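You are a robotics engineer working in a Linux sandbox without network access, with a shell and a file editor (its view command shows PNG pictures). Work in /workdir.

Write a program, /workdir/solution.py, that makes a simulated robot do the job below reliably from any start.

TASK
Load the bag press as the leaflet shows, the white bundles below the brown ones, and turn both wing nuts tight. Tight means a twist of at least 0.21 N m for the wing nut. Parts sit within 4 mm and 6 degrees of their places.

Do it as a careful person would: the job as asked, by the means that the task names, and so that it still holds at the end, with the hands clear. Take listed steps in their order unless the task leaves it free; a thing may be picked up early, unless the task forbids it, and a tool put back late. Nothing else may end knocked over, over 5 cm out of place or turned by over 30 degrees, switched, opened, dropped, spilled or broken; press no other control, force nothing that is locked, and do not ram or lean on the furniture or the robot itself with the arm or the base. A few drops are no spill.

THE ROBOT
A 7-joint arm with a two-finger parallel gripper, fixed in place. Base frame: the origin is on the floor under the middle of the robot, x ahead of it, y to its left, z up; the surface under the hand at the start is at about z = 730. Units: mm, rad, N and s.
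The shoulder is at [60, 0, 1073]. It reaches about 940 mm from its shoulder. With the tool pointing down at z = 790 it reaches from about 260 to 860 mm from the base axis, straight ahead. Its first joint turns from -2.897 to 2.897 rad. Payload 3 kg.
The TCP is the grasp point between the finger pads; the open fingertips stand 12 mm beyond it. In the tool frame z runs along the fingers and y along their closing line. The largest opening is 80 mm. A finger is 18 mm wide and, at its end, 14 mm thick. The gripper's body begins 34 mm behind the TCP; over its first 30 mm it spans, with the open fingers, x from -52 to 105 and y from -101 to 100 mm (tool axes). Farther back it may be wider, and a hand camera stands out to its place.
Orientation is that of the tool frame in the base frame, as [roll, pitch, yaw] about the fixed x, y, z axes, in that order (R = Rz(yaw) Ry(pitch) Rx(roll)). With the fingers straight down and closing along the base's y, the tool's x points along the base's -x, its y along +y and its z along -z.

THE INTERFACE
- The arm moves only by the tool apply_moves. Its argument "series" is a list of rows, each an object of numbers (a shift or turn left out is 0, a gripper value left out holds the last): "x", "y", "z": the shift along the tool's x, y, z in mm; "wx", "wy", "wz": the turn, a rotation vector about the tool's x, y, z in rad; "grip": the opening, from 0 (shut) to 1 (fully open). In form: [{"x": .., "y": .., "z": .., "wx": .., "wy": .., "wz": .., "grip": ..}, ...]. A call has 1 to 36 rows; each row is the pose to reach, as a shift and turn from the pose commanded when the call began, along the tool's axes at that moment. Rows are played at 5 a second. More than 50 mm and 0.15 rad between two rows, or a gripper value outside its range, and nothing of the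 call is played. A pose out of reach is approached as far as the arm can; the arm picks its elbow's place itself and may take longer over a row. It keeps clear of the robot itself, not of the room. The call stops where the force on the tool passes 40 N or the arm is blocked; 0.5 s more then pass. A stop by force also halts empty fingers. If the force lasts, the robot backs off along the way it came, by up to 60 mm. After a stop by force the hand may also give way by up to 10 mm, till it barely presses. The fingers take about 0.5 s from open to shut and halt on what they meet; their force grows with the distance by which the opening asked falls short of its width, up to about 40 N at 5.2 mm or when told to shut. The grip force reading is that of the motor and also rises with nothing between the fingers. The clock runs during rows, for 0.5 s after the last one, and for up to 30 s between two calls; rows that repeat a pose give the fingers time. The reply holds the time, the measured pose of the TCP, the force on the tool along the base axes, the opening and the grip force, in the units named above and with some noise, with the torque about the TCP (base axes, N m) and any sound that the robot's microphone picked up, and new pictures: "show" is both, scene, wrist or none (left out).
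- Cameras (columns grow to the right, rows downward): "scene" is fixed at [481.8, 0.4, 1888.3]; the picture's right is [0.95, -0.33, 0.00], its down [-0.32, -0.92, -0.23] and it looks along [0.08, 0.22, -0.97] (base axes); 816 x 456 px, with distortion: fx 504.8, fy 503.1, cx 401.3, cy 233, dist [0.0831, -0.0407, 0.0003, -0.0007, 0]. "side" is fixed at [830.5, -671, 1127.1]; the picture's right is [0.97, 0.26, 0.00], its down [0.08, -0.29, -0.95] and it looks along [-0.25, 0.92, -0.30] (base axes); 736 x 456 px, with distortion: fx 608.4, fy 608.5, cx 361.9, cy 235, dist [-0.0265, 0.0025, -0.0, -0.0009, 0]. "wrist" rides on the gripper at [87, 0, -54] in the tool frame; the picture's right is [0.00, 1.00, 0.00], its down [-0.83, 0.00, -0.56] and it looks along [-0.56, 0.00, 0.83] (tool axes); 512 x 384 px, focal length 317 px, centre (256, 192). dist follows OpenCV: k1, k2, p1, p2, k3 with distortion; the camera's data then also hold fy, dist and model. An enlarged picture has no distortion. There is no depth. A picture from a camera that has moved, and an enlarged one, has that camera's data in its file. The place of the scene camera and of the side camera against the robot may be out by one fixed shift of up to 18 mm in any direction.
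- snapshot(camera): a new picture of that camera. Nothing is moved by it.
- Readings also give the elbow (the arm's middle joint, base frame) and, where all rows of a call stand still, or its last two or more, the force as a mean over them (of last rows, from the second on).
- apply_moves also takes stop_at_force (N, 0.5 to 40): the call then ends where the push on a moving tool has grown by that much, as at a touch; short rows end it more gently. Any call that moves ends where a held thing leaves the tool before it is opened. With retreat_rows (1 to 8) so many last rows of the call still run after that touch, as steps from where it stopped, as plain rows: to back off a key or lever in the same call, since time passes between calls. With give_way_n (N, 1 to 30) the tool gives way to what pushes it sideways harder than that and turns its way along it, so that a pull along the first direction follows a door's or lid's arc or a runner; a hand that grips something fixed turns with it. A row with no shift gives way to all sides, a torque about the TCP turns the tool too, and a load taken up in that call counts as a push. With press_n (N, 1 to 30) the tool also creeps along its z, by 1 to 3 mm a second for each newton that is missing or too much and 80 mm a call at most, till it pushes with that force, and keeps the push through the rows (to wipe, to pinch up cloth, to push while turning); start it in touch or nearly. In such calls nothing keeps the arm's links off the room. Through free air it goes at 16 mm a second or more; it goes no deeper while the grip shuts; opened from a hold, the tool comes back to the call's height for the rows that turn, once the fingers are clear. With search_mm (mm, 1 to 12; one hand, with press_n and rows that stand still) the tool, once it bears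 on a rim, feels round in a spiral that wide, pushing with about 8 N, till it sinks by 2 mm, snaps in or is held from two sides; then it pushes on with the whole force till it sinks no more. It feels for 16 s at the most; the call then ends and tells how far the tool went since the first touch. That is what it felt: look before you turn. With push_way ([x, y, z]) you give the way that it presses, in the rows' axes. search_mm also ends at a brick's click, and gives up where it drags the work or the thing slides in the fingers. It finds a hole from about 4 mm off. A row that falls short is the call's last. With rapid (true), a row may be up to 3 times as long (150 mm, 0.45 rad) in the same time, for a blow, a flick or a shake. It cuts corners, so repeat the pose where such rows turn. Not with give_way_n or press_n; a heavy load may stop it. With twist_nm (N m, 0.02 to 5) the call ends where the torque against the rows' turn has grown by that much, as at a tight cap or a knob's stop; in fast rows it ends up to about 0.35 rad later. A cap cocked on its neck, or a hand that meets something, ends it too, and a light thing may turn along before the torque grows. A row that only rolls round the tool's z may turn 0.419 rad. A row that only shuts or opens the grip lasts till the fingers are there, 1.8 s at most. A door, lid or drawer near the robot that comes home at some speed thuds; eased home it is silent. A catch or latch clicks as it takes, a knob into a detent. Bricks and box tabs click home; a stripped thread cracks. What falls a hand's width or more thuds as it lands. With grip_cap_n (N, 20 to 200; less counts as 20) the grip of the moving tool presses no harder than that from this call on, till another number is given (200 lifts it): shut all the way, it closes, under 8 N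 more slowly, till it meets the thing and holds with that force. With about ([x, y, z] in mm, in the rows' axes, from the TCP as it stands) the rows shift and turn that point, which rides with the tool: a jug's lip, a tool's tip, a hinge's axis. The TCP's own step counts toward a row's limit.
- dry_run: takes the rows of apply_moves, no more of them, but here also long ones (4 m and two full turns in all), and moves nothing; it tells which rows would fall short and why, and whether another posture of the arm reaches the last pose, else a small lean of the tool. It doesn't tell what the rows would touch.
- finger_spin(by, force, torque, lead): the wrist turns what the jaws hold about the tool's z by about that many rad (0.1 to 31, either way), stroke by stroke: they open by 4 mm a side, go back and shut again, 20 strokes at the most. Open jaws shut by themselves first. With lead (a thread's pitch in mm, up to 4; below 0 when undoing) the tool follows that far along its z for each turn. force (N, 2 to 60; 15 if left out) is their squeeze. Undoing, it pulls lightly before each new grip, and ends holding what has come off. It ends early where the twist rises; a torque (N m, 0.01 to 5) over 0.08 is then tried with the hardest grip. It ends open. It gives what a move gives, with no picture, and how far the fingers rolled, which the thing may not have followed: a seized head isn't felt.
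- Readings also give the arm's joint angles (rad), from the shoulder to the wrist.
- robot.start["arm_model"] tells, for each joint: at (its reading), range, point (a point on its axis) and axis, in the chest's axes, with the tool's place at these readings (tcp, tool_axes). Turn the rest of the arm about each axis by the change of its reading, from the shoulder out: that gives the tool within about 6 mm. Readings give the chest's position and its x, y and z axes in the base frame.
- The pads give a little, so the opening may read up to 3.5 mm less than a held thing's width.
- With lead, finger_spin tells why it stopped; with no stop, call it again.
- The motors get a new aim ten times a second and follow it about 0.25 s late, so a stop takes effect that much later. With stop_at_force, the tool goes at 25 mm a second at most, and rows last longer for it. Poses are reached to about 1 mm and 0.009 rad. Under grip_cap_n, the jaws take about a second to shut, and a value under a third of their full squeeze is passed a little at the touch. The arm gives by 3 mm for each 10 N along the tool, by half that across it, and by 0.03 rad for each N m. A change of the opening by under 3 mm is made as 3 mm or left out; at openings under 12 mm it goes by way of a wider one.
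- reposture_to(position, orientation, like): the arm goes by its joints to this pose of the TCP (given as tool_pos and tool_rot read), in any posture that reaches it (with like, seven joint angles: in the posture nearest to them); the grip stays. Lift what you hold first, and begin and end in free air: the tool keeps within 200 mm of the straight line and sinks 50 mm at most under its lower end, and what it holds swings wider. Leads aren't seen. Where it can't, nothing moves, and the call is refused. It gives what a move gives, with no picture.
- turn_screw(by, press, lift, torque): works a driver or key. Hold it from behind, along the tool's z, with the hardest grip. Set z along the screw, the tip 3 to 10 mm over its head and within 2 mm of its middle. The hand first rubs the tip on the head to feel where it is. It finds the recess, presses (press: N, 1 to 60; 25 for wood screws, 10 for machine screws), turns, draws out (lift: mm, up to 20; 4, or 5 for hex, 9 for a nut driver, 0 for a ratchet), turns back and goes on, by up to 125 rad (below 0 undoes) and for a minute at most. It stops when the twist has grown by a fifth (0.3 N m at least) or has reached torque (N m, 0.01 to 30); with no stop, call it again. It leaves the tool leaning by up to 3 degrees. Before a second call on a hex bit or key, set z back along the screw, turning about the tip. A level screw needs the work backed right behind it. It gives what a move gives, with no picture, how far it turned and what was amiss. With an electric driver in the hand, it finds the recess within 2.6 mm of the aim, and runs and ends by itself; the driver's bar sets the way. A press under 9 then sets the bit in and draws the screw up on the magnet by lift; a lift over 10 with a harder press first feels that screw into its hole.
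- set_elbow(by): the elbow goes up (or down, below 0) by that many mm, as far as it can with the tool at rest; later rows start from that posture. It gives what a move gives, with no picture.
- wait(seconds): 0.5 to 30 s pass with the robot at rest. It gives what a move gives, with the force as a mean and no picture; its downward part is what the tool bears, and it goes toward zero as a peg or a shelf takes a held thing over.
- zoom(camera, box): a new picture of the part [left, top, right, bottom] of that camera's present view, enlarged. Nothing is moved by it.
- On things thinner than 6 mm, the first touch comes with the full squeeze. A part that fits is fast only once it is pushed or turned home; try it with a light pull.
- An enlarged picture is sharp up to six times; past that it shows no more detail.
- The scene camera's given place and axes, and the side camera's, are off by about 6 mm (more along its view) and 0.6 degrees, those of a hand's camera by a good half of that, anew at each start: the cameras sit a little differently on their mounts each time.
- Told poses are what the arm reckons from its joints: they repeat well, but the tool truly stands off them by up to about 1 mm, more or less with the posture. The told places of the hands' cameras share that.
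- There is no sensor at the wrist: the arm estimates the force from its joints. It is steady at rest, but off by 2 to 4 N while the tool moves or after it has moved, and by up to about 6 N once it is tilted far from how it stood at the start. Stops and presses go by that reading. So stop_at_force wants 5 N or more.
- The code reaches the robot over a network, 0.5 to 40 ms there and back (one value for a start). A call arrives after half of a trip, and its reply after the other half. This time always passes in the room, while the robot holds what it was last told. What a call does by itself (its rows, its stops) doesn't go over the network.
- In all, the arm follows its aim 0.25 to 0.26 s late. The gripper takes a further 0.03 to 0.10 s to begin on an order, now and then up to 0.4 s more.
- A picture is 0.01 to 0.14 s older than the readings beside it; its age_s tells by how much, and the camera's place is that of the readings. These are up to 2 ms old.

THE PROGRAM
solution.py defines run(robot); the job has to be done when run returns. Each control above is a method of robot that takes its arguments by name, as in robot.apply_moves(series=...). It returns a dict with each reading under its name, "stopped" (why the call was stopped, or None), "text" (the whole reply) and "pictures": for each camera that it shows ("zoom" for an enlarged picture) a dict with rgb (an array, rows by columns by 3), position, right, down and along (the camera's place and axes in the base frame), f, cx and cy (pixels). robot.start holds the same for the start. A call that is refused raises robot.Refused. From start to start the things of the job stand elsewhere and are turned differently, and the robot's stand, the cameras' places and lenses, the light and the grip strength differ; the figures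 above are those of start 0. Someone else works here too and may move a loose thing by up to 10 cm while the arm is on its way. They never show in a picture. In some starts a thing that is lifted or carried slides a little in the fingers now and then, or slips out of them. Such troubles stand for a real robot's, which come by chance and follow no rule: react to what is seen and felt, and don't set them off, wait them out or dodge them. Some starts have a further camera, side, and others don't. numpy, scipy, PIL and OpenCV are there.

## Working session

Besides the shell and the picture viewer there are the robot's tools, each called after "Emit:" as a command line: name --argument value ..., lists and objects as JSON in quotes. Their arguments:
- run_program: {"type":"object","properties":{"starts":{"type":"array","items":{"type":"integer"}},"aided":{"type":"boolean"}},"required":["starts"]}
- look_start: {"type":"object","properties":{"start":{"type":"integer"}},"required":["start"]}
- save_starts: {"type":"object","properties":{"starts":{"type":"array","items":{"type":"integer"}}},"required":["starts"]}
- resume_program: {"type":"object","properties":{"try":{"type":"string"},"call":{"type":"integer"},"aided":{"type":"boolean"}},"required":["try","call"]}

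Start 0 reads:
time_s: 0.0
tool_pos: [202.4, 375.6, 1076.7]
tool_rot: [3.14, 0.0, 3.14]
force: [0.0, 0.0, 0.0]
ft_torque: [0.0, 0.0, 0.0]
opening: 80.1
grip_force: 0.0
joint angles: [1.189, -0.452, 0.019, 2.517, 0.01, 1.075, 1.203]
elbow: [35.1, -59.0, 1393.0]
chest position: [-0.1, 0.1, 1072.9]
chest axes: [[1.0, 0.0, 0.0], [0.0, 1.0, 0.0], [0.0, 0.0, 1.0]]
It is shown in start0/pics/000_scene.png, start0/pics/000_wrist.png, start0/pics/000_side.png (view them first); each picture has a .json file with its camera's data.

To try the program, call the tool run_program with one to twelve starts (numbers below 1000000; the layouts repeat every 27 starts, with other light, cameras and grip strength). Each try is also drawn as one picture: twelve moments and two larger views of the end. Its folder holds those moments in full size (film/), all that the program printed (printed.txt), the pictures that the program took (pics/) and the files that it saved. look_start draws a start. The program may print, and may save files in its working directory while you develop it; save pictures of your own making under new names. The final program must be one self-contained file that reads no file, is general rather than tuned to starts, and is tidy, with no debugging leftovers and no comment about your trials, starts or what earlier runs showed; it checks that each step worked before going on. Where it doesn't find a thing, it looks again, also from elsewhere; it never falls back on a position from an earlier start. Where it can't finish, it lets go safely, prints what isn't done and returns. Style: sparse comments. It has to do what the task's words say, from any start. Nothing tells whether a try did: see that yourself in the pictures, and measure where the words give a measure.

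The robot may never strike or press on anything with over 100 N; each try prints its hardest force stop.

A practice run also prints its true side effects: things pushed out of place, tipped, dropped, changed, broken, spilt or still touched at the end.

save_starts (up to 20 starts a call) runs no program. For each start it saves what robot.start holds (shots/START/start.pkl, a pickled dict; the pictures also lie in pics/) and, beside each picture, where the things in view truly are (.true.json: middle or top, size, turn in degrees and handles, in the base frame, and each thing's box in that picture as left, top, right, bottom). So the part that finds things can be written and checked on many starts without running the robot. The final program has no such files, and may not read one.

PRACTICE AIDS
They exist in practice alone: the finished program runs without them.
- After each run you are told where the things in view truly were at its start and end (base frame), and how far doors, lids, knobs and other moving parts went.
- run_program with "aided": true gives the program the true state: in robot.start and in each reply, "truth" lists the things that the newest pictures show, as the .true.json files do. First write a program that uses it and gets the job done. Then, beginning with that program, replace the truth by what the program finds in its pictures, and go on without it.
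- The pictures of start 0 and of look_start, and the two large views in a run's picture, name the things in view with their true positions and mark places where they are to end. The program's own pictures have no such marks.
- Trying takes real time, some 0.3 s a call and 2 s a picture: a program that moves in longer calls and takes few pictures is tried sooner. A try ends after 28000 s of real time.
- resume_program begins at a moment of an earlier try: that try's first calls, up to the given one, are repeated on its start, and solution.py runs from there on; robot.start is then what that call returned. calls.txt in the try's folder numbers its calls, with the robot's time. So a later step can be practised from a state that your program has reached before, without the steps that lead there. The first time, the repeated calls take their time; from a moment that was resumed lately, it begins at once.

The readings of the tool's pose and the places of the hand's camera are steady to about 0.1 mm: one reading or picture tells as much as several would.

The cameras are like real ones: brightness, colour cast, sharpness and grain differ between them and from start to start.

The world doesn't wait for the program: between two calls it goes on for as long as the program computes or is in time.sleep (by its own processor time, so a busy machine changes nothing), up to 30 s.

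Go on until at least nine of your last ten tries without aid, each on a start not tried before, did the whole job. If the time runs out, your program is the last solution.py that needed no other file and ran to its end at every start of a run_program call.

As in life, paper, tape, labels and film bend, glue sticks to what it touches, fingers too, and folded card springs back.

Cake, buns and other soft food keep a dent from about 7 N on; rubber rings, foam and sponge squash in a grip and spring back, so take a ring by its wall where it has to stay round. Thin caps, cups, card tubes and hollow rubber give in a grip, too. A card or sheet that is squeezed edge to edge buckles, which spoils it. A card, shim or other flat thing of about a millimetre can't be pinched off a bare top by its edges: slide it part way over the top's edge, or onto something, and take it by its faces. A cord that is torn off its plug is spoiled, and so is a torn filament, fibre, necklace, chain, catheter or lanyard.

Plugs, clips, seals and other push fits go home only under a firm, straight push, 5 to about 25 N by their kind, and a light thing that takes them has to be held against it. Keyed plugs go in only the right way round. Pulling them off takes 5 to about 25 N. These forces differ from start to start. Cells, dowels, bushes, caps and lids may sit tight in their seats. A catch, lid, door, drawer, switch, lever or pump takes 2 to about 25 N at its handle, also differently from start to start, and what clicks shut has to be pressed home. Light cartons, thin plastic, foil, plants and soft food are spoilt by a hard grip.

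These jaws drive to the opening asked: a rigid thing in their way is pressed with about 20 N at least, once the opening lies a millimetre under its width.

```bash
cd /workdir; ls -laR . | head -50; cat start0/pics/*.json; nproc; free -g; python3 -c "import cv2, scipy, numpy; print(cv2.__version__, scipy.__version__, numpy.__version__)"; pip list 2>/dev/null
```

```text
.:
total 16
drwxr-xr-x  4 agent agent 4096 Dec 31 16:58 .
drwxr-xr-x 22 root  root  4096 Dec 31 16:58 ..
drwxr-xr-x  2 agent agent 4096 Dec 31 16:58 pics
drwxr-xr-x  3 agent agent 4096 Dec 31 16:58 start0

./pics:
total 8
drwxr-xr-x 2 agent agent 4096 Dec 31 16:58 .
drwxr-xr-x 4 agent agent 4096 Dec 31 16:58 ..

./start0:
total 12
drwxr-xr-x 3 agent agent 4096 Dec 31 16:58 .
drwxr-xr-x 4 agent agent 4096 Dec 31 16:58 ..
drwxr-xr-x 2 agent agent 4096 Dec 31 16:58 pics

./start0/pics:
total 1340
drwxr-xr-x 2 agent agent   4096 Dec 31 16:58 .
drwxr-xr-x 3 agent agent   4096 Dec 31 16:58 ..
-rw-r--r-- 1 agent agent    273 Jan  1  1970 000_scene.json
-rw-r--r-- 1 agent agent 593437 Jan  1  1970 000_scene.png
-rw-r--r-- 1 agent agent    272 Jan  1  1970 000_side.json
-rw-r--r-- 1 agent agent 446509 Jan  1  1970 000_side.png
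-rw-r--r-- 1 agent agent    194 Jan  1  1970 000_wrist.json
-rw-r--r-- 1 agent agent 305771 Jan  1  1970 000_wrist.png
{"position": [481.8, 0.4, 1888.3], "right": [0.9452, -0.3265, 0.0], "down": [-0.3175, -0.9193, -0.2326], "along": [0.0759, 0.2198, -0.9726], "f": 504.8, "cx": 401.3, "cy": 233.0, "fy": 503.1, "dist": [0.0831, -0.0407, 0.0003, -0.0007, 0], "model": "radial", "age_s": 0.051}{"position": [830.5, -671.0, 1127.1], "right": [0.9653, 0.261, 0.0], "down": [0.0793, -0.2934, -0.9527], "along": [-0.2486, 0.9197, -0.3039], "f": 608.4, "cx": 361.9, "cy": 235.0, "fy": 608.5, "dist": [-0.0265, 0.0025, -0.0, -0.0009, 0], "model": "radial", "age_s": 0.033}{"position": [115.2, 375.2, 1130.9], "right": [0.0029, 1.0, 0.0016], "down": [0.8263, -0.0034, 0.5633], "along": [0.5633, -0.0004, -0.8263], "f": 317.2, "cx": 256.0, "cy": 192.0, "age_s": 0.054}2
               total        used        free      shared  buff/cache   available
Mem:               3           0           3           0           0           3
Swap:              0           0           0
4.12.0 1.16.1 2.3.5
```

View /workdir/start0/pics/000_scene.png

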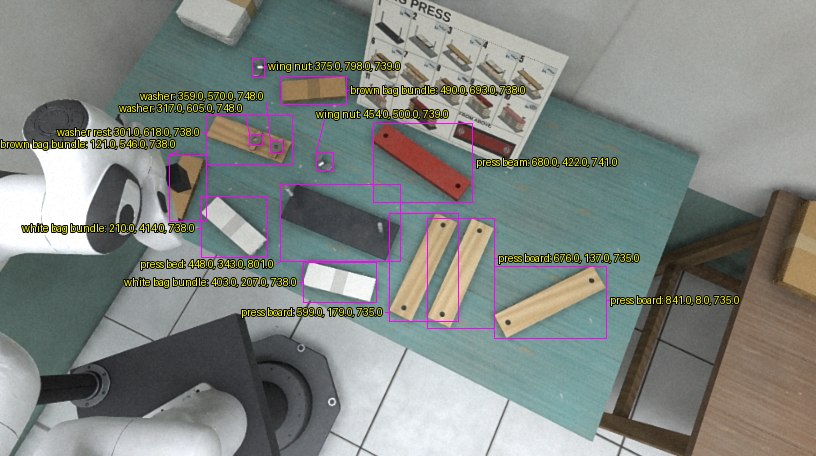

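View /workdir/start0/pics/000_wrist.png

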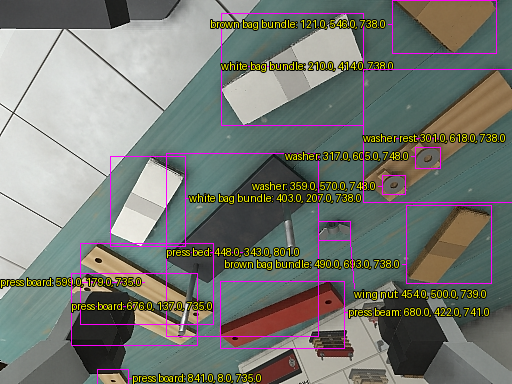

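View /workdir/start0/pics/000_side.png

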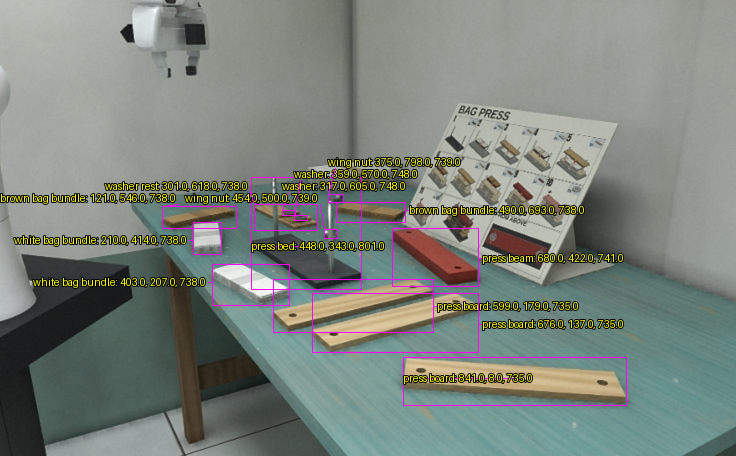

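Emit:
save_starts --starts '[0,1,2,3,4,5,6,7,8,9,10,11,12,13]'

```text
shots/0: start.pkl, pics/000_scene.true.json, pics/000_wrist.true.json, pics/000_side.true.json
shots/1: start.pkl, pics/000_scene.true.json, pics/000_wrist.true.json, pics/000_side.true.json
shots/2: start.pkl, pics/000_scene.true.json, pics/000_wrist.true.json, pics/000_side.true.json
shots/3: start.pkl, pics/000_scene.true.json, pics/000_wrist.true.json, pics/000_side.true.json
shots/4: start.pkl, pics/000_scene.true.json, pics/000_wrist.true.json, pics/000_side.true.json
shots/5: start.pkl, pics/000_scene.true.json, pics/000_wrist.true.json, pics/000_side.true.json
shots/6: start.pkl, pics/000_scene.true.json, pics/000_wrist.true.json, pics/000_side.true.json
shots/7: start.pkl, pics/000_scene.true.json, pics/000_wrist.true.json, pics/000_side.true.json
shots/8: start.pkl, pics/000_scene.true.json, pics/000_wrist.true.json, pics/000_side.true.json
shots/9: start.pkl, pics/000_scene.true.json, pics/000_wrist.true.json, pics/000_side.true.json
shots/10: start.pkl, pics/000_scene.true.json, pics/000_wrist.true.json, pics/000_side.true.json
shots/11: start.pkl, pics/000_scene.true.json, pics/000_wrist.true.json, pics/000_side.true.json
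shots/12: start.pkl, pics/000_scene.true.json, pics/000_wrist.true.json, pics/000_side.true.json
shots/13: start.pkl, pics/000_scene.true.json, pics/000_wrist.true.json, pics/000_side.true.json
```

```bash
cd /workdir; ls -R shots | head -40; cat shots/0/pics/*scene.true.json; python3 -c "
import pickle
d=pickle.load(open('shots/0/start.pkl','rb'))
for k,v in d.items():
    if k!='pictures': print(k,v)
for k,v in d['pictures'].items():
    print(k,{a:b for a,b in v.items() if a!='rgb'})
"
```

```text
shots:
0
1
10
11
12
13
2
3
4
5
6
7
8
9

shots/0:
pics
start.pkl

shots/0/pics:
000_scene.json
000_scene.png
000_scene.true.json
000_side.json
000_side.png
000_side.true.json
000_wrist.json
000_wrist.png
000_wrist.true.json

shots/1:
pics
start.pkl

shots/1/pics:
000_scene.json
000_scene.png
000_scene.true.json
000_side.json
{"time_s": 0.0, "things": [{"name": "press bed", "centre": [448.0, 343.0, 801.0], "size": [270.0, 90.0, 143.0], "yaw": -42.0, "tilt": 0, "foot_top_z": [730.0, 872.0], "box": [280, 184, 400, 261]}, {"name": "white bag bundle", "centre": [210.0, 414.0, 738.0], "size": [160.0, 54.0, 16.0], "yaw": -60.0, "tilt": 0, "foot_top_z": [730.0, 746.0], "box": [201, 196, 267, 257]}, {"name": "press board", "centre": [599.0, 179.0, 735.0], "size": [256.0, 56.0, 10.0], "yaw": 45.0, "tilt": 0, "foot_top_z": [730.0, 740.0], "box": [389, 213, 458, 321]}, {"name": "white bag bundle", "centre": [403.0, 207.0, 738.0], "size": [160.0, 54.0, 16.0], "yaw": 147.0, "tilt": 0, "foot_top_z": [730.0, 746.0], "box": [303, 262, 376, 302]}, {"name": "press board", "centre": [676.0, 137.0, 735.0], "size": [256.0, 56.0, 10.0], "yaw": 46.0, "tilt": 0, "foot_top_z": [730.0, 740.0], "box": [427, 218, 494, 328]}, {"name": "brown bag bundle", "centre": [490.0, 693.0, 738.0], "size": [160.0,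 54.0, 16.0], "yaw": 166.0, "tilt": 0, "foot_top_z": [730.0, 746.0], "box": [281, 76, 346, 104]}, {"name": "press board", "centre": [841.0, 8.0, 735.0], "size": [256.0, 56.0, 10.0], "yaw": -173.0, "tilt": 0, "foot_top_z": [730.0, 740.0], "box": [494, 266, 606, 338]}, {"name": "brown bag bundle", "centre": [121.0, 546.0, 738.0], "size": [160.0, 54.0, 16.0], "yaw": 57.0, "tilt": 0, "foot_top_z": [730.0, 746.0], "box": [169, 155, 206, 221]}, {"name": "press beam", "centre": [680.0, 422.0, 741.0], "size": [256.0, 56.0, 22.0], "yaw": -56.0, "tilt": 0, "foot_top_z": [730.0, 752.0], "box": [373, 123, 472, 202]}, {"name": "washer", "centre": [317.0, 605.0, 748.0], "size": [30.0, 29.0, 4.0], "yaw": -40.0, "tilt": 0, "foot_top_z": [746.0, 750.0], "box": [249, 134, 262, 145]}, {"name": "washer", "centre": [359.0, 570.0, 748.0], "size": [30.0, 29.0, 4.0], "yaw": -40.0, "tilt": 0, "foot_top_z": [746.0, 750.0], "box": [270, 141, 282, 153]}, {"name": "wing nut", "centre": [454.0, 500.0, 739.0], "size": [18.0, 50.0, 26.0], "yaw": 19.0, "tilt": 90, "foot_top_z": [730.0, 748.0], "box": [316, 152, 333, 170]}, {"name": "wing nut", "centre": [375.0, 798.0, 739.0], "size": [18.0, 50.0, 26.0], "yaw": 161.0, "tilt": 90, "foot_top_z": [730.0, 748.0], "box": [252, 58, 264, 77]}, {"name": "washer rest", "centre": [301.0, 618.0, 738.0], "size": [200.0, 60.0, 16.0], "yaw": -40.0, "tilt": 0, "foot_top_z": [730.0, 746.0], "box": [206, 115, 292, 164]}]}stopped None
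text time_s: 0.0
tool_pos: [202.4, 375.6, 1076.7]
tool_rot: [3.14, 0.0, 3.14]
force: [0.0, 0.0, 0.0]
ft_torque: [0.0, 0.0, 0.0]
opening: 80.1
grip_force: 0.0
joint angles: [1.189, -0.452, 0.019, 2.517, 0.01, 1.075, 1.203]
elbow: [35.1, -59.0, 1393.0]
chest position: [-0.1, 0.1, 1072.9]
chest axes: [[1.0, 0.0, 0.0], [0.0, 1.0, 0.0], [0.0, 0.0, 1.0]]
time_s 0.0
tool_pos [202.4, 375.6, 1076.7]
tool_rot [3.14, 0.0, 3.14]
force [0.0, 0.0, 0.0]
ft_torque [0.0, 0.0, 0.0]
opening 80.1
grip_force 0.0
joint angles [1.189, -0.452, 0.019, 2.517, 0.01, 1.075, 1.203]
elbow [35.1, -59.0, 1393.0]
chest position [-0.1, 0.1, 1072.9]
chest axes [[1.0, 0.0, 0.0], [0.0, 1.0, 0.0], [0.0, 0.0, 1.0]]
arm_model {'at': [1.18805, -0.45169, 0.01868, 2.51694, 0.00977, 1.0753, 1.20201], 'range': [[-2.86234, 2.86234], [-1.72788, 1.72788], [-2.86234, 2.86234], [0.10472, 3.03687], [-2.86234, 2.86234], [-0.57596, 3.12414], [-3.64774, 2.07694]], 'point': [[60.0, 0.0, 0.0], [60.0, 0.0, 0.0], [8.5, -128.0, 284.3], [34.8, -58.5, 320.3], [170.6, 293.3, 210.7], [170.6, 293.3, 210.7], [202.4, 375.5, 103.8]], 'axis': [[0.0, 0.0, 1.0], [-0.9276, 0.3735, 0.0], [-0.163, -0.4049, 0.8997], [-0.9338, 0.3578, -0.0081], [0.3186, 0.8205, -0.4746], [-0.9321, 0.3622, 0.0005], [-0.0001, 0.0012, -1.0]], 'slides': [False, False, False, False, False, False, False], 'tcp': [202.4, 375.6, 3.8], 'tool_axes': [[-1.0, 0.0018, 0.0001], [0.0018, 1.0, 0.0012], [-0.0001, 0.0012, -1.0]]}
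scene {'position': array([4.8180e+02, 4.0000e-01, 1.8883e+03]), 'right': array([ 0.9452, -0.3265,  0.    ]), 'down': array([-0.3175, -0.9193, -0.2326]), 'along': array([ 0.0759,  0.2198, -0.9726]), 'f': 504.8, 'cx': 401.3, 'cy': 233.0, 'fy': 503.1, 'dist': array([ 0.0831, -0.0407,  0.0003, -0.0007,  0.    ]), 'model': 'radial', 'age_s': 0.051}
wrist {'position': array([ 115.2,  375.2, 1130.9]), 'right': array([0.0029, 1.    , 0.0016]), 'down': array([ 0.8263, -0.0034,  0.5633]), 'along': array([ 5.633e-01, -4.000e-04, -8.263e-01]), 'f': 317.2, 'cx': 256.0, 'cy': 192.0, 'age_s': 0.054}
side {'position': array([ 830.5, -671. , 1127.1]), 'right': array([0.9653, 0.261 , 0.    ]), 'down': array([ 0.0793, -0.2934, -0.9527]), 'along': array([-0.2486,  0.9197, -0.3039]), 'f': 608.4, 'cx': 361.9, 'cy': 235.0, 'fy': 608.5, 'dist': array([-0.0265,  0.0025, -0.    , -0.0009,  0.    ]), 'model': 'radial', 'age_s': 0.033}
```

Emit:
save_starts --starts '[14,15,16,17,18,19,20,21,22,23,24,25,26,27,28,29]'

```text
shots/14: start.pkl, pics/000_scene.true.json, pics/000_wrist.true.json, pics/000_side.true.json
shots/15: start.pkl, pics/000_scene.true.json, pics/000_wrist.true.json, pics/000_side.true.json
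shots/16: start.pkl, pics/000_scene.true.json, pics/000_wrist.true.json, pics/000_side.true.json
shots/17: start.pkl, pics/000_scene.true.json, pics/000_wrist.true.json, pics/000_side.true.json
shots/18: start.pkl, pics/000_scene.true.json, pics/000_wrist.true.json, pics/000_side.true.json
shots/19: start.pkl, pics/000_scene.true.json, pics/000_wrist.true.json, pics/000_side.true.json
shots/20: start.pkl, pics/000_scene.true.json, pics/000_wrist.true.json, pics/000_side.true.json
shots/21: start.pkl, pics/000_scene.true.json, pics/000_wrist.true.json, pics/000_side.true.json
shots/22: start.pkl, pics/000_scene.true.json, pics/000_wrist.true.json, pics/000_side.true.json
shots/23: start.pkl, pics/000_scene.true.json, pics/000_wrist.true.json, pics/000_side.true.json
shots/24: start.pkl, pics/000_scene.true.json, pics/000_wrist.true.json, pics/000_side.true.json
shots/25: start.pkl, pics/000_scene.true.json, pics/000_wrist.true.json, pics/000_side.true.json
shots/26: start.pkl, pics/000_scene.true.json, pics/000_wrist.true.json, pics/000_side.true.json
shots/27: start.pkl, pics/000_scene.true.json, pics/000_wrist.true.json, pics/000_side.true.json
shots/28: start.pkl, pics/000_scene.true.json, pics/000_wrist.true.json, pics/000_side.true.json
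shots/29: start.pkl, pics/000_scene.true.json, pics/000_wrist.true.json, pics/000_side.true.json
```

```bash
cd /workdir; cat > solution.py <<'EOF'
import numpy as np
from PIL import Image
def run(robot):
    for cam, box in [("scene",[350,0,580,180]),("side",[400,90,630,290]),("side",[440,100,530,180]),("side",[520,110,620,190]),("side",[410,150,510,240]),("side",[490,160,600,240]),("side",[470,210,580,290]),("side",[240,160,380,290]),("wrist",[300,130,460,250])]:
        r = robot.zoom(camera=cam, box=box)
        print(r["text"])
        print({k:(v if k!='rgb' else v.shape) for k,v in r["pictures"]["zoom"].items()})
    print(robot.start.get("truth"))
EOF
```

```text
(no output)
```

Emit:
run_program --starts '[0]' --aided true

```text
start 0: the program ran to its end; ended at 0 s after 9 calls; force stops 0; side effects: none; picture: runs/003_start0/film.png
truly, at the start (base frame, mm): press bed middle [448.0, 343.0, 801.0], turned -42.0 degrees; white bag bundle middle [210.0, 414.0, 738.0], turned -60.0 degrees; press board middle [599.0, 179.0, 735.0], turned 45.0 degrees; white bag bundle middle [403.0, 207.0, 738.0], turned 147.0 degrees; press board middle [676.0, 137.0, 735.0], turned 46.0 degrees; brown bag bundle middle [490.0, 693.0, 738.0], turned 166.0 degrees; press board middle [841.0, 8.0, 735.0], turned -173.0 degrees; brown bag bundle middle [121.0, 546.0, 738.0], turned 57.0 degrees; press beam middle [680.0, 422.0, 741.0], turned -56.0 degrees; washer middle [317.0, 605.0, 748.0], turned -40.0 degrees; washer middle [359.0, 570.0, 748.0], turned -40.0 degrees; wing nut middle [454.0, 500.0, 739.0], turned 19.0 degrees; wing nut middle [375.0, 798.0, 739.0], turned 161.0 degrees; washer rest middle [301.0, 618.0, 738.0], turned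 -40.0 degrees
truly, at the end (base frame, mm): press bed middle [448.0, 343.0, 801.0], turned -42.0 degrees; white bag bundle middle [210.0, 414.0, 738.0], turned -60.0 degrees; press board middle [599.0, 179.0, 735.0], turned 45.0 degrees; white bag bundle middle [403.0, 207.0, 738.0], turned 147.0 degrees; press board middle [676.0, 137.0, 735.0], turned 46.0 degrees; brown bag bundle middle [490.0, 693.0, 738.0], turned 166.0 degrees; press board middle [841.0, 8.0, 735.0], turned -173.0 degrees; brown bag bundle middle [121.0, 546.0, 738.0], turned 57.0 degrees; press beam middle [680.0, 422.0, 741.0], turned -56.0 degrees; washer middle [317.0, 605.0, 748.0], turned -40.0 degrees; washer middle [359.0, 570.0, 748.0], turned -40.0 degrees; wing nut middle [454.0, 500.0, 739.0], turned 19.0 degrees; wing nut middle [375.0, 798.0, 739.0], turned 161.0 degrees; washer rest middle [301.0, 618.0, 738.0], turned -40.0 degrees
'right': array([0.9653, 0.261 , 0.    ]), 'down': array([ 0.0793, -0.2934, -0.9527]), 'along': array([-0.2486,  0.9197, -0.3039]), 'f': 2124.9, 'cx': 549.3, 'cy': 262.0, 'age_s': 0.049, 'rgb': (454, 736, 3)}
3.20 times; it has an f, cx and cy of its own
{'position': array([ 115.2,  375.2, 1131. ]), 'right': array([0.0034, 1.    , 0.0016]), 'down': array([ 0.8263, -0.0037,  0.5632]), 'along': array([ 5.632e-01, -6.000e-04, -8.263e-01]), 'f': 1015.1, 'cx': -140.8, 'cy': 198.4, 'age_s': 0.057, 'rgb': (384, 512, 3)}
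[{'name': 'press bed', 'centre': [448.0, 343.0, 801.0], 'size': [270.0, 90.0, 143.0], 'yaw': -42.0, 'tilt': 0, 'foot_top_z': [730.0, 872.0]}, {'name': 'white bag bundle', 'centre': [210.0, 414.0, 738.0], 'size': [160.0, 54.0, 16.0], 'yaw': -60.0, 'tilt': 0, 'foot_top_z': [730.0, 746.0]}, {'name': 'press board', 'centre': [599.0, 179.0, 735.0], 'size': [256.0, 56.0, 10.0], 'yaw': 45.0, 'tilt': 0, 'foot_top_z': [730.0, 740.0]}, {'name': 'white bag bundle', 'centre': [403.0, 207.0, 738.0], 'size': [160.0, 54.0, 16.0], 'yaw': 147.0, 'tilt': 0, 'foot_top_z': [730.0, 746.0]}, {'name': 'press board', 'centre': [676.0, 137.0, 735.0], 'size': [256.0, 56.0, 10.0], 'yaw': 46.0, 'tilt': 0, 'foot_top_z': [730.0, 740.0]}, {'name': 'brown bag bundle', 'centre': [490.0, 693.0, 738.0], 'size': [160.0, 54.0, 16.0], 'yaw': 166.0, 'tilt': 0, 'foot_top_z': [730.0, 746.0]}, {'name': 'press board', 'centre': [841.0, 8.0, 735.0], 'size': [256.0, 56.0, 10.0], 'yaw': -173.0, 'tilt': 0, 'foot_top_z': [730.0, 740.0]}, {'name': 'brown bag bundle', 'centre': [121.0, 546.0, 738.0], 'size': [160.0, 54.0, 16.0], 'yaw': 57.0, 'tilt': 0, 'foot_top_z': [730.0, 746.0]}, {'name': 'press beam', 'centre': [680.0, 422.0, 741.0], 'size': [256.0, 56.0, 22.0], 'yaw': -56.0, 'tilt': 0, 'foot_top_z': [730.0, 752.0]}, {'name': 'washer', 'centre': [317.0, 605.0, 748.0], 'size': [30.0, 29.0, 4.0], 'yaw': -40.0, 'tilt': 0, 'foot_top_z': [746.0, 750.0]}, {'name': 'washer', 'centre': [359.0, 570.0, 748.0], 'size': [30.0, 29.0, 4.0], 'yaw': -40.0, 'tilt': 0, 'foot_top_z': [746.0, 750.0]}, {'name': 'wing nut', 'centre': [454.0, 500.0, 739.0], 'size': [18.0, 50.0, 26.0], 'yaw': 19.0, 'tilt': 90, 'foot_top_z': [730.0, 748.0]}, {'name': 'wing nut', 'centre': [375.0, 798.0, 739.0], 'size': [18.0, 50.0, 26.0], 'yaw': 161.0, 'tilt':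 90, 'foot_top_z': [730.0, 748.0]}, {'name': 'washer rest', 'centre': [301.0, 618.0, 738.0], 'size': [200.0, 60.0, 16.0], 'yaw': -40.0, 'tilt': 0, 'foot_top_z': [730.0, 746.0]}]
```

```bash
cd /workdir; ls -R runs/003_start0; cat runs/003_start0/calls.txt; python3 -c "
from PIL import Image
ims=[Image.open(f'shots/{i}/pics/000_scene.png') for i in range(30)]
print([i.size for i in ims])
import os
print([os.path.exists(f'shots/{i}/pics/000_side.png') for i in range(30)])
"
```

```text
runs/003_start0:
calls.txt
film
film.png
pics
printed.txt
solution.py

runs/003_start0/film:
00_0s.png
01_0s.png
02_0s.png
03_0s.png
04_0s.png
05_0s.png
06_0s.png
07_0s.png
08_0s.png
09_0s.png
10_0s.png
11_0s.png

runs/003_start0/pics:
000_scene.json
000_scene.png
000_side.json
000_side.png
000_wrist.json
000_wrist.png
001_zoom.json
001_zoom.png
002_zoom.json
002_zoom.png
003_zoom.json
003_zoom.png
004_zoom.json
004_zoom.png
005_zoom.json
005_zoom.png
006_zoom.json
006_zoom.png
007_zoom.json
007_zoom.png
008_zoom.json
008_zoom.png
009_zoom.json
009_zoom.png
1 0.0 s zoom
2 0.1 s zoom
3 0.1 s zoom
4 0.1 s zoom
5 0.1 s zoom
6 0.1 s zoom
7 0.1 s zoom
8 0.1 s zoom
9 0.2 s zoom
[(816, 456), (816, 456), (816, 456), (816, 456), (816, 456), (816, 456), (816, 456), (816, 456), (816, 456), (816, 456), (816, 456), (816, 456), (816, 456), (816, 456), (816, 456), (816, 456), (816, 456), (816, 456), (816, 456), (816, 456), (816, 456), (816, 456), (816, 456), (816, 456), (816, 456), (816, 456), (816, 456), (816, 456), (816, 456), (816, 456)]
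[True, True, True, True, True, True, True, True, True, True, True, True, True, True, True, True, True, True, True, True, True, True, True, True, True, True, True, True, True, True]
```

View /workdir/runs/003_start0/pics/001_zoom.png

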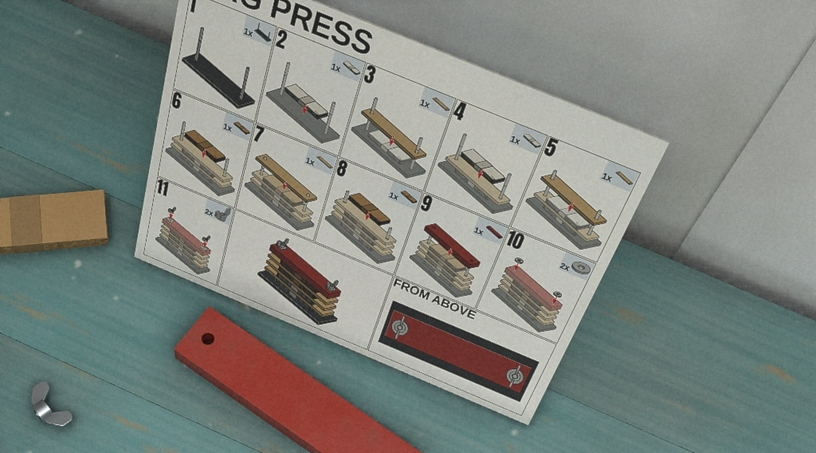

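View /workdir/runs/003_start0/pics/002_zoom.png

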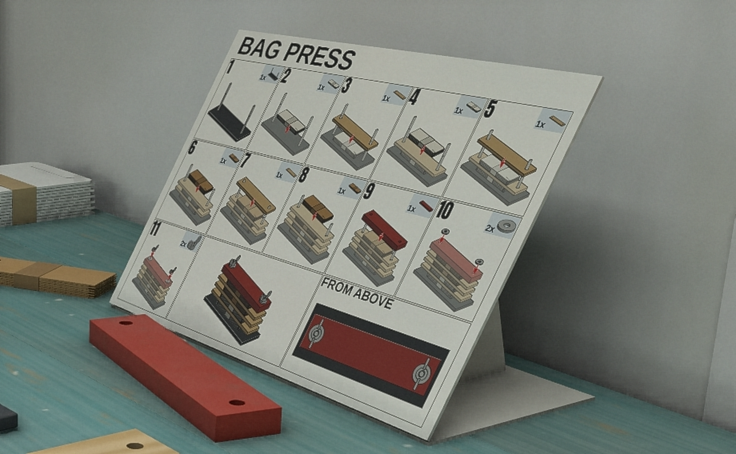

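View /workdir/runs/003_start0/pics/008_zoom.png

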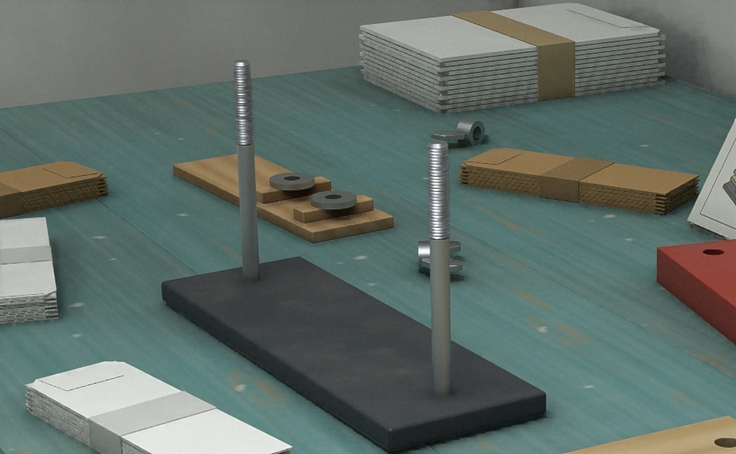

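View /workdir/runs/003_start0/pics/009_zoom.png

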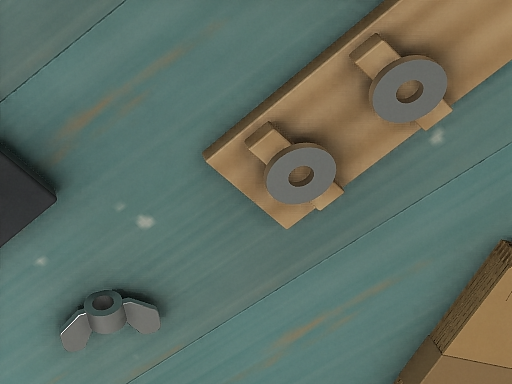

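View /workdir/runs/003_start0/film.png

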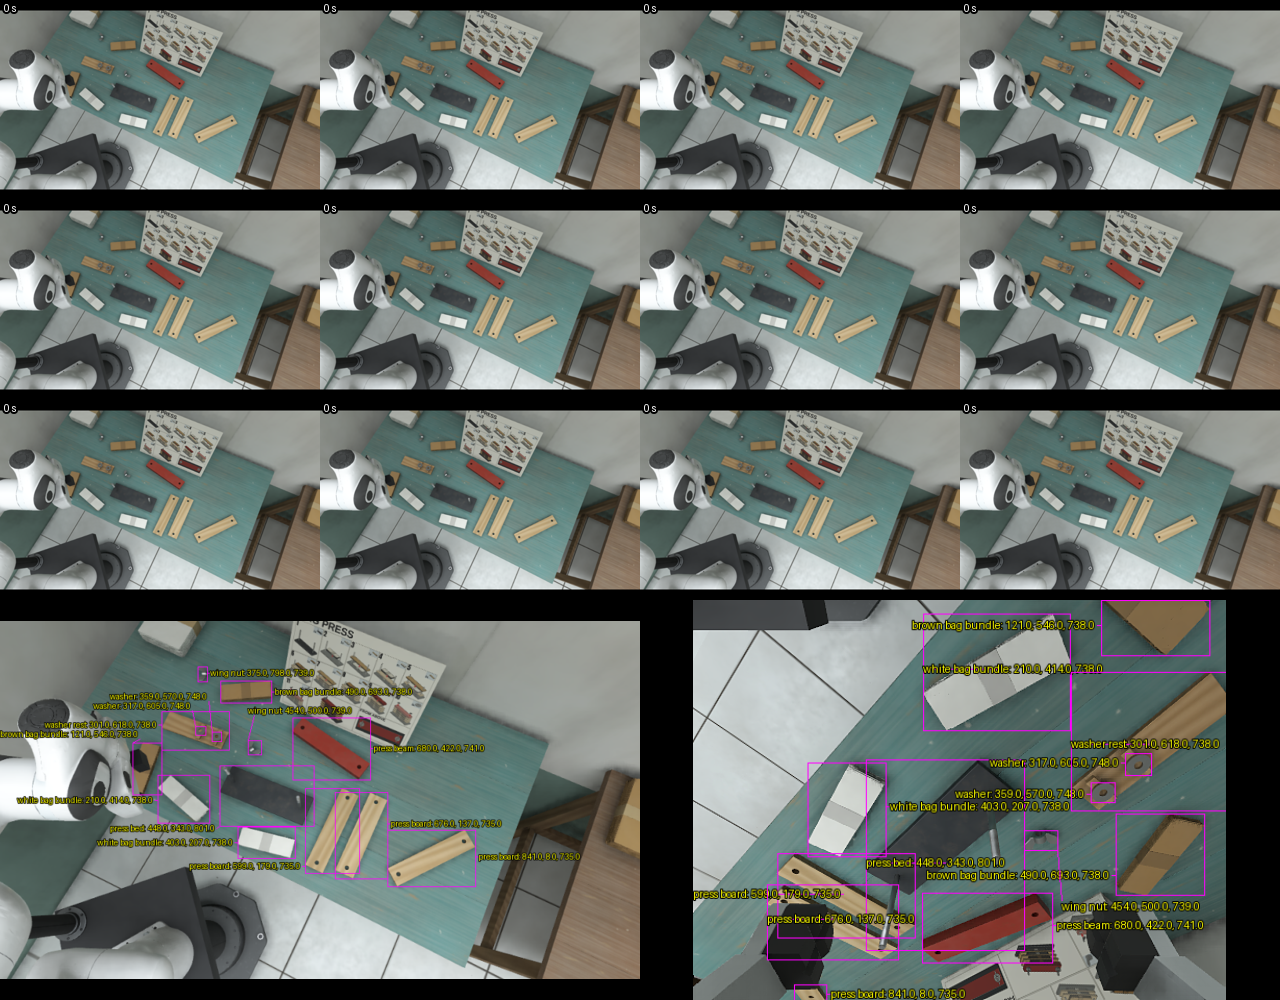

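```bash
cd /workdir; mkdir -p tmp; python3 -c "
from PIL import Image
for k in range(5):
    W=Image.new('RGB',(816*2,456*3))
    for j in range(6):
        i=k*6+j
        W.paste(Image.open(f'shots/{i}/pics/000_scene.png'),((j%2)*816,(j//2)*456))
    W.save(f'tmp/m{k}.png')
import json,pickle,numpy as np
for i in range(30):
    d=pickle.load(open(f'shots/{i}/start.pkl','rb'))
    T={}
    for c in ['scene','side','wrist']:
        try:
            for t in json.load(open(f'shots/{i}/pics/000_{c}.true.json'))['things']:
                T[(t['name'],tuple(t['centre']))]=t
        except Exception as e: print(e)
    print(i,d['tool_pos'],d['tool_rot'],list(d['pictures']),len(T))
    for k,t in sorted(T.items()):
        if 'nut' in k[0] or 'bed' in k[0] : print('   ',t['name'],t['centre'],t['size'],t['yaw'],t['tilt'],t['foot_top_z'], round(np.hypot(*t['centre'][:2])))
"
```

```text
0 [202.4, 375.6, 1076.7] [3.14, 0.0, 3.14] ['scene', 'wrist', 'side'] 14
    press bed [448.0, 343.0, 801.0] [270.0, 90.0, 143.0] -42.0 0 [730.0, 872.0] 564
    wing nut [375.0, 798.0, 739.0] [18.0, 50.0, 26.0] 161.0 90 [730.0, 748.0] 882
    wing nut [454.0, 500.0, 739.0] [18.0, 50.0, 26.0] 19.0 90 [730.0, 748.0] 675
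1 [385.8, 291.8, 1003.5] [3.142, 0.0, 3.14] ['scene', 'wrist', 'side'] 13
    press bed [725.0, -12.0, 801.0] [270.0, 90.0, 143.0] -90.0 0 [730.0, 872.0] 725
    wing nut [576.0, 505.0, 739.0] [18.0, 50.0, 26.0] -51.0 90 [730.0, 748.0] 766
    wing nut [670.0, 507.0, 739.0] [18.0, 50.0, 26.0] -16.0 90 [730.0, 748.0] 840
2 [436.6, 211.6, 991.3] [-3.141, 0.0, 3.142] ['scene', 'wrist', 'side'] 13
    press bed [459.0, 467.0, 801.0] [270.0, 90.0, 143.0] -43.0 0 [730.0, 872.0] 655
    wing nut [154.0, 755.0, 739.0] [18.0, 50.0, 26.0] 160.0 90 [730.0, 748.0] 771
    wing nut [413.0, 768.0, 739.0] [18.0, 50.0, 26.0] -153.0 90 [730.0, 748.0] 872
3 [482.3, 83.9, 1053.6] [-3.141, 0.002, 3.141] ['scene', 'wrist', 'side'] 13
    press bed [405.0, 423.0, 801.0] [270.0, 90.0, 143.0] -41.0 0 [730.0, 872.0] 586
    wing nut [383.0, 800.0, 739.0] [18.0, 50.0, 26.0] -84.0 90 [730.0, 748.0] 887
    wing nut [455.0, 769.0, 739.0] [18.0, 50.0, 26.0] 169.0 90 [730.0, 748.0] 894
4 [496.9, 196.7, 1075.5] [-3.141, 0.0, -3.14] ['scene', 'wrist', 'side'] 13
    press bed [371.0, 371.0, 801.0] [270.0, 90.0, 143.0] -45.0 0 [730.0, 872.0] 525
    wing nut [294.0, 745.0, 739.0] [18.0, 50.0, 26.0] -12.0 90 [730.0, 748.0] 801
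    wing nut [374.0, 507.0, 739.0] [18.0, 50.0, 26.0] 158.0 90 [730.0, 748.0] 630
5 [422.4, 69.4, 985.7] [-3.141, -0.002, -3.14] ['scene', 'wrist', 'side'] 13
    press bed [490.0, 360.0, 801.0] [270.0, 90.0, 143.0] -66.0 0 [730.0, 872.0] 608
    wing nut [509.0, 582.0, 739.0] [18.0, 50.0, 26.0] -142.0 90 [730.0, 748.0] 773
    wing nut [569.0, 506.0, 739.0] [18.0, 50.0, 26.0] 125.0 90 [730.0, 748.0] 761
6 [434.7, 215.6, 1033.6] [-3.142, 0.0, 3.141] ['scene', 'wrist', 'side'] 13
    press bed [511.0, 425.0, 801.0] [270.0, 90.0, 143.0] -40.0 0 [730.0, 872.0] 665
    wing nut [186.0, 727.0, 739.0] [18.0, 50.0, 26.0] -139.0 90 [730.0, 748.0] 750
    wing nut [416.0, 597.0, 739.0] [18.0, 50.0, 26.0] -32.0 90 [730.0, 748.0] 728
7 [389.0, 402.7, 1062.0] [-3.142, 0.0, -3.141] ['scene', 'wrist', 'side'] 14
    press bed [543.0, -52.0, 801.0] [270.0, 90.0, 143.0] -83.0 0 [730.0, 872.0] 545
    wing nut [389.0, 408.0, 739.0] [18.0, 50.0, 26.0] 41.0 90 [730.0, 748.0] 564
    wing nut [548.0, 391.0, 739.0] [18.0, 50.0, 26.0] -92.0 90 [730.0, 748.0] 673
8 [18.1, 514.2, 1014.9] [3.142, 0.0, 3.14] ['scene', 'wrist', 'side'] 14
    press bed [403.0, 346.0, 801.0] [270.0, 90.0, 143.0] -53.0 0 [730.0, 872.0] 531
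    wing nut [343.0, 729.0, 739.0] [18.0, 50.0, 26.0] -107.0 90 [730.0, 748.0] 806
    wing nut [382.0, 542.0, 739.0] [18.0, 50.0, 26.0] 132.0 90 [730.0, 748.0] 663
9 [461.6, 234.1, 1034.1] [3.141, 0.0, -3.14] ['scene', 'wrist', 'side'] 13
    press bed [449.0, 385.0, 801.0] [270.0, 90.0, 143.0] -40.0 0 [730.0, 872.0] 591
    wing nut [413.0, 733.0, 739.0] [18.0, 50.0, 26.0] 62.0 90 [730.0, 748.0] 841
    wing nut [419.0, 643.0, 739.0] [18.0, 50.0, 26.0] 22.0 90 [730.0, 748.0] 767
10 [390.5, 378.0, 1062.4] [-3.142, 0.0, -3.141] ['scene', 'wrist', 'side'] 13
    press bed [488.0, 410.0, 801.0] [270.0, 90.0, 143.0] -49.0 0 [730.0, 872.0] 637
    wing nut [232.0, 701.0, 739.0] [18.0, 50.0, 26.0] 175.0 90 [730.0, 748.0] 738
    wing nut [581.0, 600.0, 739.0] [18.0, 50.0, 26.0] 67.0 90 [730.0, 748.0] 835
11 [443.5, 217.2, 1069.1] [3.141, 0.0, -3.142] ['scene', 'wrist', 'side'] 13
    press bed [676.0, -27.0, 801.0] [270.0, 90.0, 143.0] -96.0 0 [730.0, 872.0] 677
    wing nut [583.0, 426.0, 739.0] [18.0, 50.0, 26.0] 119.0 90 [730.0, 748.0] 722
    wing nut [820.0, 425.0, 739.0] [18.0, 50.0, 26.0] 134.0 90 [730.0, 748.0] 924
12 [50.5, 442.2, 1011.8] [3.142, 0.0, -3.142] ['scene', 'wrist', 'side'] 13
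    press bed [535.0, 412.0, 801.0] [270.0, 90.0, 143.0] -44.0 0 [730.0, 872.0] 675
    wing nut [227.0, 496.0, 739.0] [18.0, 50.0, 26.0] 143.0 90 [730.0, 748.0] 545
    wing nut [309.0, 606.0, 739.0] [18.0, 50.0, 26.0] 85.0 90 [730.0, 748.0] 680
13 [91.4, 490.7, 1005.9] [-3.142, 0.0, -3.141] ['scene', 'wrist', 'side'] 14
    press bed [402.0, 498.0, 801.0] [270.0, 90.0, 143.0] -40.0 0 [730.0, 872.0] 640
    wing nut [38.0, 631.0, 739.0] [18.0, 50.0, 26.0] 109.0 90 [730.0, 748.0] 632
    wing nut [383.0, 736.0, 739.0] [18.0, 50.0, 26.0] -138.0 90 [730.0, 748.0] 830
14 [109.9, 440.2, 1062.1] [-3.141, 0.0, -3.141] ['scene', 'wrist', 'side'] 13
    press bed [462.0, 444.0, 801.0] [270.0, 90.0, 143.0] -55.0 0 [730.0, 872.0] 641
    wing nut [139.0, 798.0, 739.0] [18.0, 50.0, 26.0] -3.0 90 [730.0, 748.0] 810
    wing nut [272.0, 762.0, 747.0] [18.0, 50.0, 26.0] -147.0 90 [738.0, 756.0] 809
15 [120.9, 386.0, 983.4] [3.141, 0.0, -3.14] ['scene', 'wrist', 'side'] 14
    press bed [309.0, 385.0, 801.0] [270.0, 90.0, 143.0] -136.0 0 [730.0, 872.0] 494
    wing nut [97.0, 714.0, 739.0] [18.0, 50.0, 26.0] -74.0 90 [730.0, 748.0] 721
    wing nut [154.0, 637.0, 739.0] [18.0, 50.0, 26.0] -86.0 90 [728.0, 751.0] 655
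16 [166.8, 385.6, 980.0] [-3.142, 0.0, -3.142] ['scene', 'wrist', 'side'] 14
    press bed [415.0, 333.0, 801.0] [270.0, 90.0, 143.0] -37.0 0 [730.0, 872.0] 532
    wing nut [154.0, 564.0, 739.0] [18.0, 50.0, 26.0] -162.0 90 [730.0, 748.0] 585
    wing nut [199.0, 730.0, 739.0] [18.0, 50.0, 26.0] 120.0 90 [730.0, 748.0] 757
17 [421.0, 164.6, 1007.9] [3.142, 0.0, -3.141] ['scene', 'wrist', 'side'] 13
    press bed [533.0, 398.0, 801.0] [270.0, 90.0, 143.0] -45.0 0 [730.0, 872.0] 665
    wing nut [310.0, 715.0, 740.0] [18.0, 50.0, 26.0] 122.0 87 [730.0, 750.0] 779
    wing nut [425.0, 726.0, 739.0] [18.0, 50.0, 26.0] -10.0 90 [730.0, 748.0] 841
18 [273.2, 398.2, 1059.4] [-3.141, 0.0, -3.138] ['scene', 'wrist', 'side'] 14
    press bed [466.0, 382.0, 801.0] [270.0, 90.0, 143.0] -43.0 0 [730.0, 872.0] 603
    wing nut [308.0, 832.0, 739.0] [18.0, 50.0, 26.0] 8.0 90 [730.0, 748.0] 887
    wing nut [423.0, 695.0, 739.0] [18.0, 50.0, 26.0] -146.0 90 [730.0, 748.0] 814
19 [368.9, 420.7, 1027.9] [-3.141, 0.0, -3.142] ['scene', 'wrist', 'side'] 15
    press bed [426.0, 294.0, 801.0] [270.0, 90.0, 143.0] -30.0 0 [730.0, 872.0] 518
    wing nut [48.0, 506.0, 739.0] [18.0, 50.0, 26.0] 148.0 90 [730.0, 748.0] 508
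    wing nut [406.0, 603.0, 739.0] [18.0, 50.0, 26.0] 77.0 90 [730.0, 748.0] 727
20 [392.0, 239.8, 975.5] [-3.142, 0.0, -3.138] ['scene', 'wrist', 'side'] 14
    press bed [414.0, 337.0, 801.0] [270.0, 90.0, 143.0] -40.0 0 [730.0, 872.0] 534
    wing nut [240.0, 637.0, 747.0] [18.0, 50.0, 26.0] 31.0 90 [738.0, 756.0] 681
    wing nut [363.0, 634.0, 739.0] [18.0, 50.0, 26.0] 7.0 90 [730.0, 748.0] 731
21 [500.0, 155.6, 1006.0] [-3.142, 0.0, 3.14] ['scene', 'wrist', 'side'] 13
    press bed [418.0, 404.0, 801.0] [270.0, 90.0, 143.0] -41.0 0 [730.0, 872.0] 581
    wing nut [201.0, 814.0, 739.0] [18.0, 50.0, 26.0] -138.0 90 [730.0, 748.0] 838
    wing nut [380.0, 676.0, 739.0] [18.0, 50.0, 26.0] 50.0 90 [730.0, 748.0] 775
22 [448.1, 271.5, 1046.4] [3.141, 0.0, -3.14] ['scene', 'wrist', 'side'] 13
    press bed [467.0, 381.0, 801.0] [270.0, 90.0, 143.0] 128.0 0 [730.0, 872.0] 603
    wing nut [329.0, 544.0, 739.0] [18.0, 50.0, 26.0] -124.0 126 [724.0, 754.0] 636
    wing nut [401.0, 698.0, 739.0] [18.0, 50.0, 26.0] -137.0 90 [730.0, 748.0] 805
23 [218.4, 381.3, 1008.1] [-3.142, 0.0, -3.142] ['scene', 'wrist', 'side'] 14
    press bed [424.0, 443.0, 801.0] [270.0, 90.0, 143.0] -53.0 0 [730.0, 872.0] 613
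    wing nut [50.0, 656.0, 739.0] [18.0, 50.0, 26.0] 45.0 90 [730.0, 748.0] 658
    wing nut [148.0, 794.0, 739.0] [18.0, 50.0, 26.0] 90.0 90 [730.0, 748.0] 808
24 [399.6, 111.0, 1035.4] [-3.142, 0.0, 3.141] ['scene', 'wrist', 'side'] 13
    press bed [552.0, 347.0, 801.0] [270.0, 90.0, 143.0] -41.0 0 [730.0, 872.0] 652
    wing nut [546.0, 641.0, 739.0] [18.0, 50.0, 26.0] -90.0 90 [730.0, 748.0] 842
    wing nut [659.0, 528.0, 739.0] [18.0, 50.0, 26.0] 172.0 90 [730.0, 748.0] 844
25 [396.5, 278.5, 975.2] [-3.142, -0.002, -3.14] ['scene', 'wrist', 'side'] 14
    press bed [529.0, 331.0, 801.0] [270.0, 90.0, 143.0] -50.0 0 [730.0, 872.0] 624
    wing nut [463.0, 662.0, 739.0] [18.0, 50.0, 26.0] 44.0 90 [730.0, 748.0] 808
    wing nut [541.0, 672.0, 739.0] [18.0, 50.0, 26.0] 165.0 90 [730.0, 748.0] 863
26 [271.1, 359.3, 999.2] [-3.14, 0.0, -3.14] ['scene', 'wrist', 'side'] 14
    press bed [455.0, 450.0, 801.0] [270.0, 90.0, 143.0] 140.0 0 [730.0, 872.0] 640
    wing nut [182.0, 777.0, 739.0] [18.0, 50.0, 26.0] -61.0 90 [730.0, 748.0] 798
    wing nut [493.0, 767.0, 739.0] [18.0, 50.0, 26.0] -27.0 90 [730.0, 748.0] 912
27 [183.0, 506.3, 1069.7] [3.142, 0.0, 3.141] ['scene', 'wrist', 'side'] 14
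    press bed [448.0, 343.0, 801.0] [270.0, 90.0, 143.0] -42.0 0 [730.0, 872.0] 564
    wing nut [375.0, 798.0, 739.0] [18.0, 50.0, 26.0] 161.0 90 [730.0, 748.0] 882
    wing nut [454.0, 500.0, 739.0] [18.0, 50.0, 26.0] 19.0 90 [730.0, 748.0] 675
28 [365.8, -241.5, 1075.7] [-3.142, 0.0, -3.142] ['scene', 'wrist', 'side'] 13
    press bed [725.0, -12.0, 801.0] [270.0, 90.0, 143.0] -90.0 0 [730.0, 872.0] 725
    wing nut [576.0, 505.0, 739.0] [18.0, 50.0, 26.0] -51.0 90 [730.0, 748.0] 766
    wing nut [670.0, 507.0, 739.0] [18.0, 50.0, 26.0] -16.0 90 [730.0, 748.0] 840
29 [475.5, 96.3, 1024.8] [-3.141, 0.0, -3.14] ['scene', 'wrist', 'side'] 13
    press bed [459.0, 467.0, 801.0] [270.0, 90.0, 143.0] -43.0 0 [730.0, 872.0] 655
    wing nut [154.0, 756.0, 739.0] [18.0, 50.0, 26.0] 161.0 90 [730.0, 748.0] 772
    wing nut [413.0, 768.0, 739.0] [18.0, 50.0, 26.0] -152.0 90 [730.0, 748.0] 872
```

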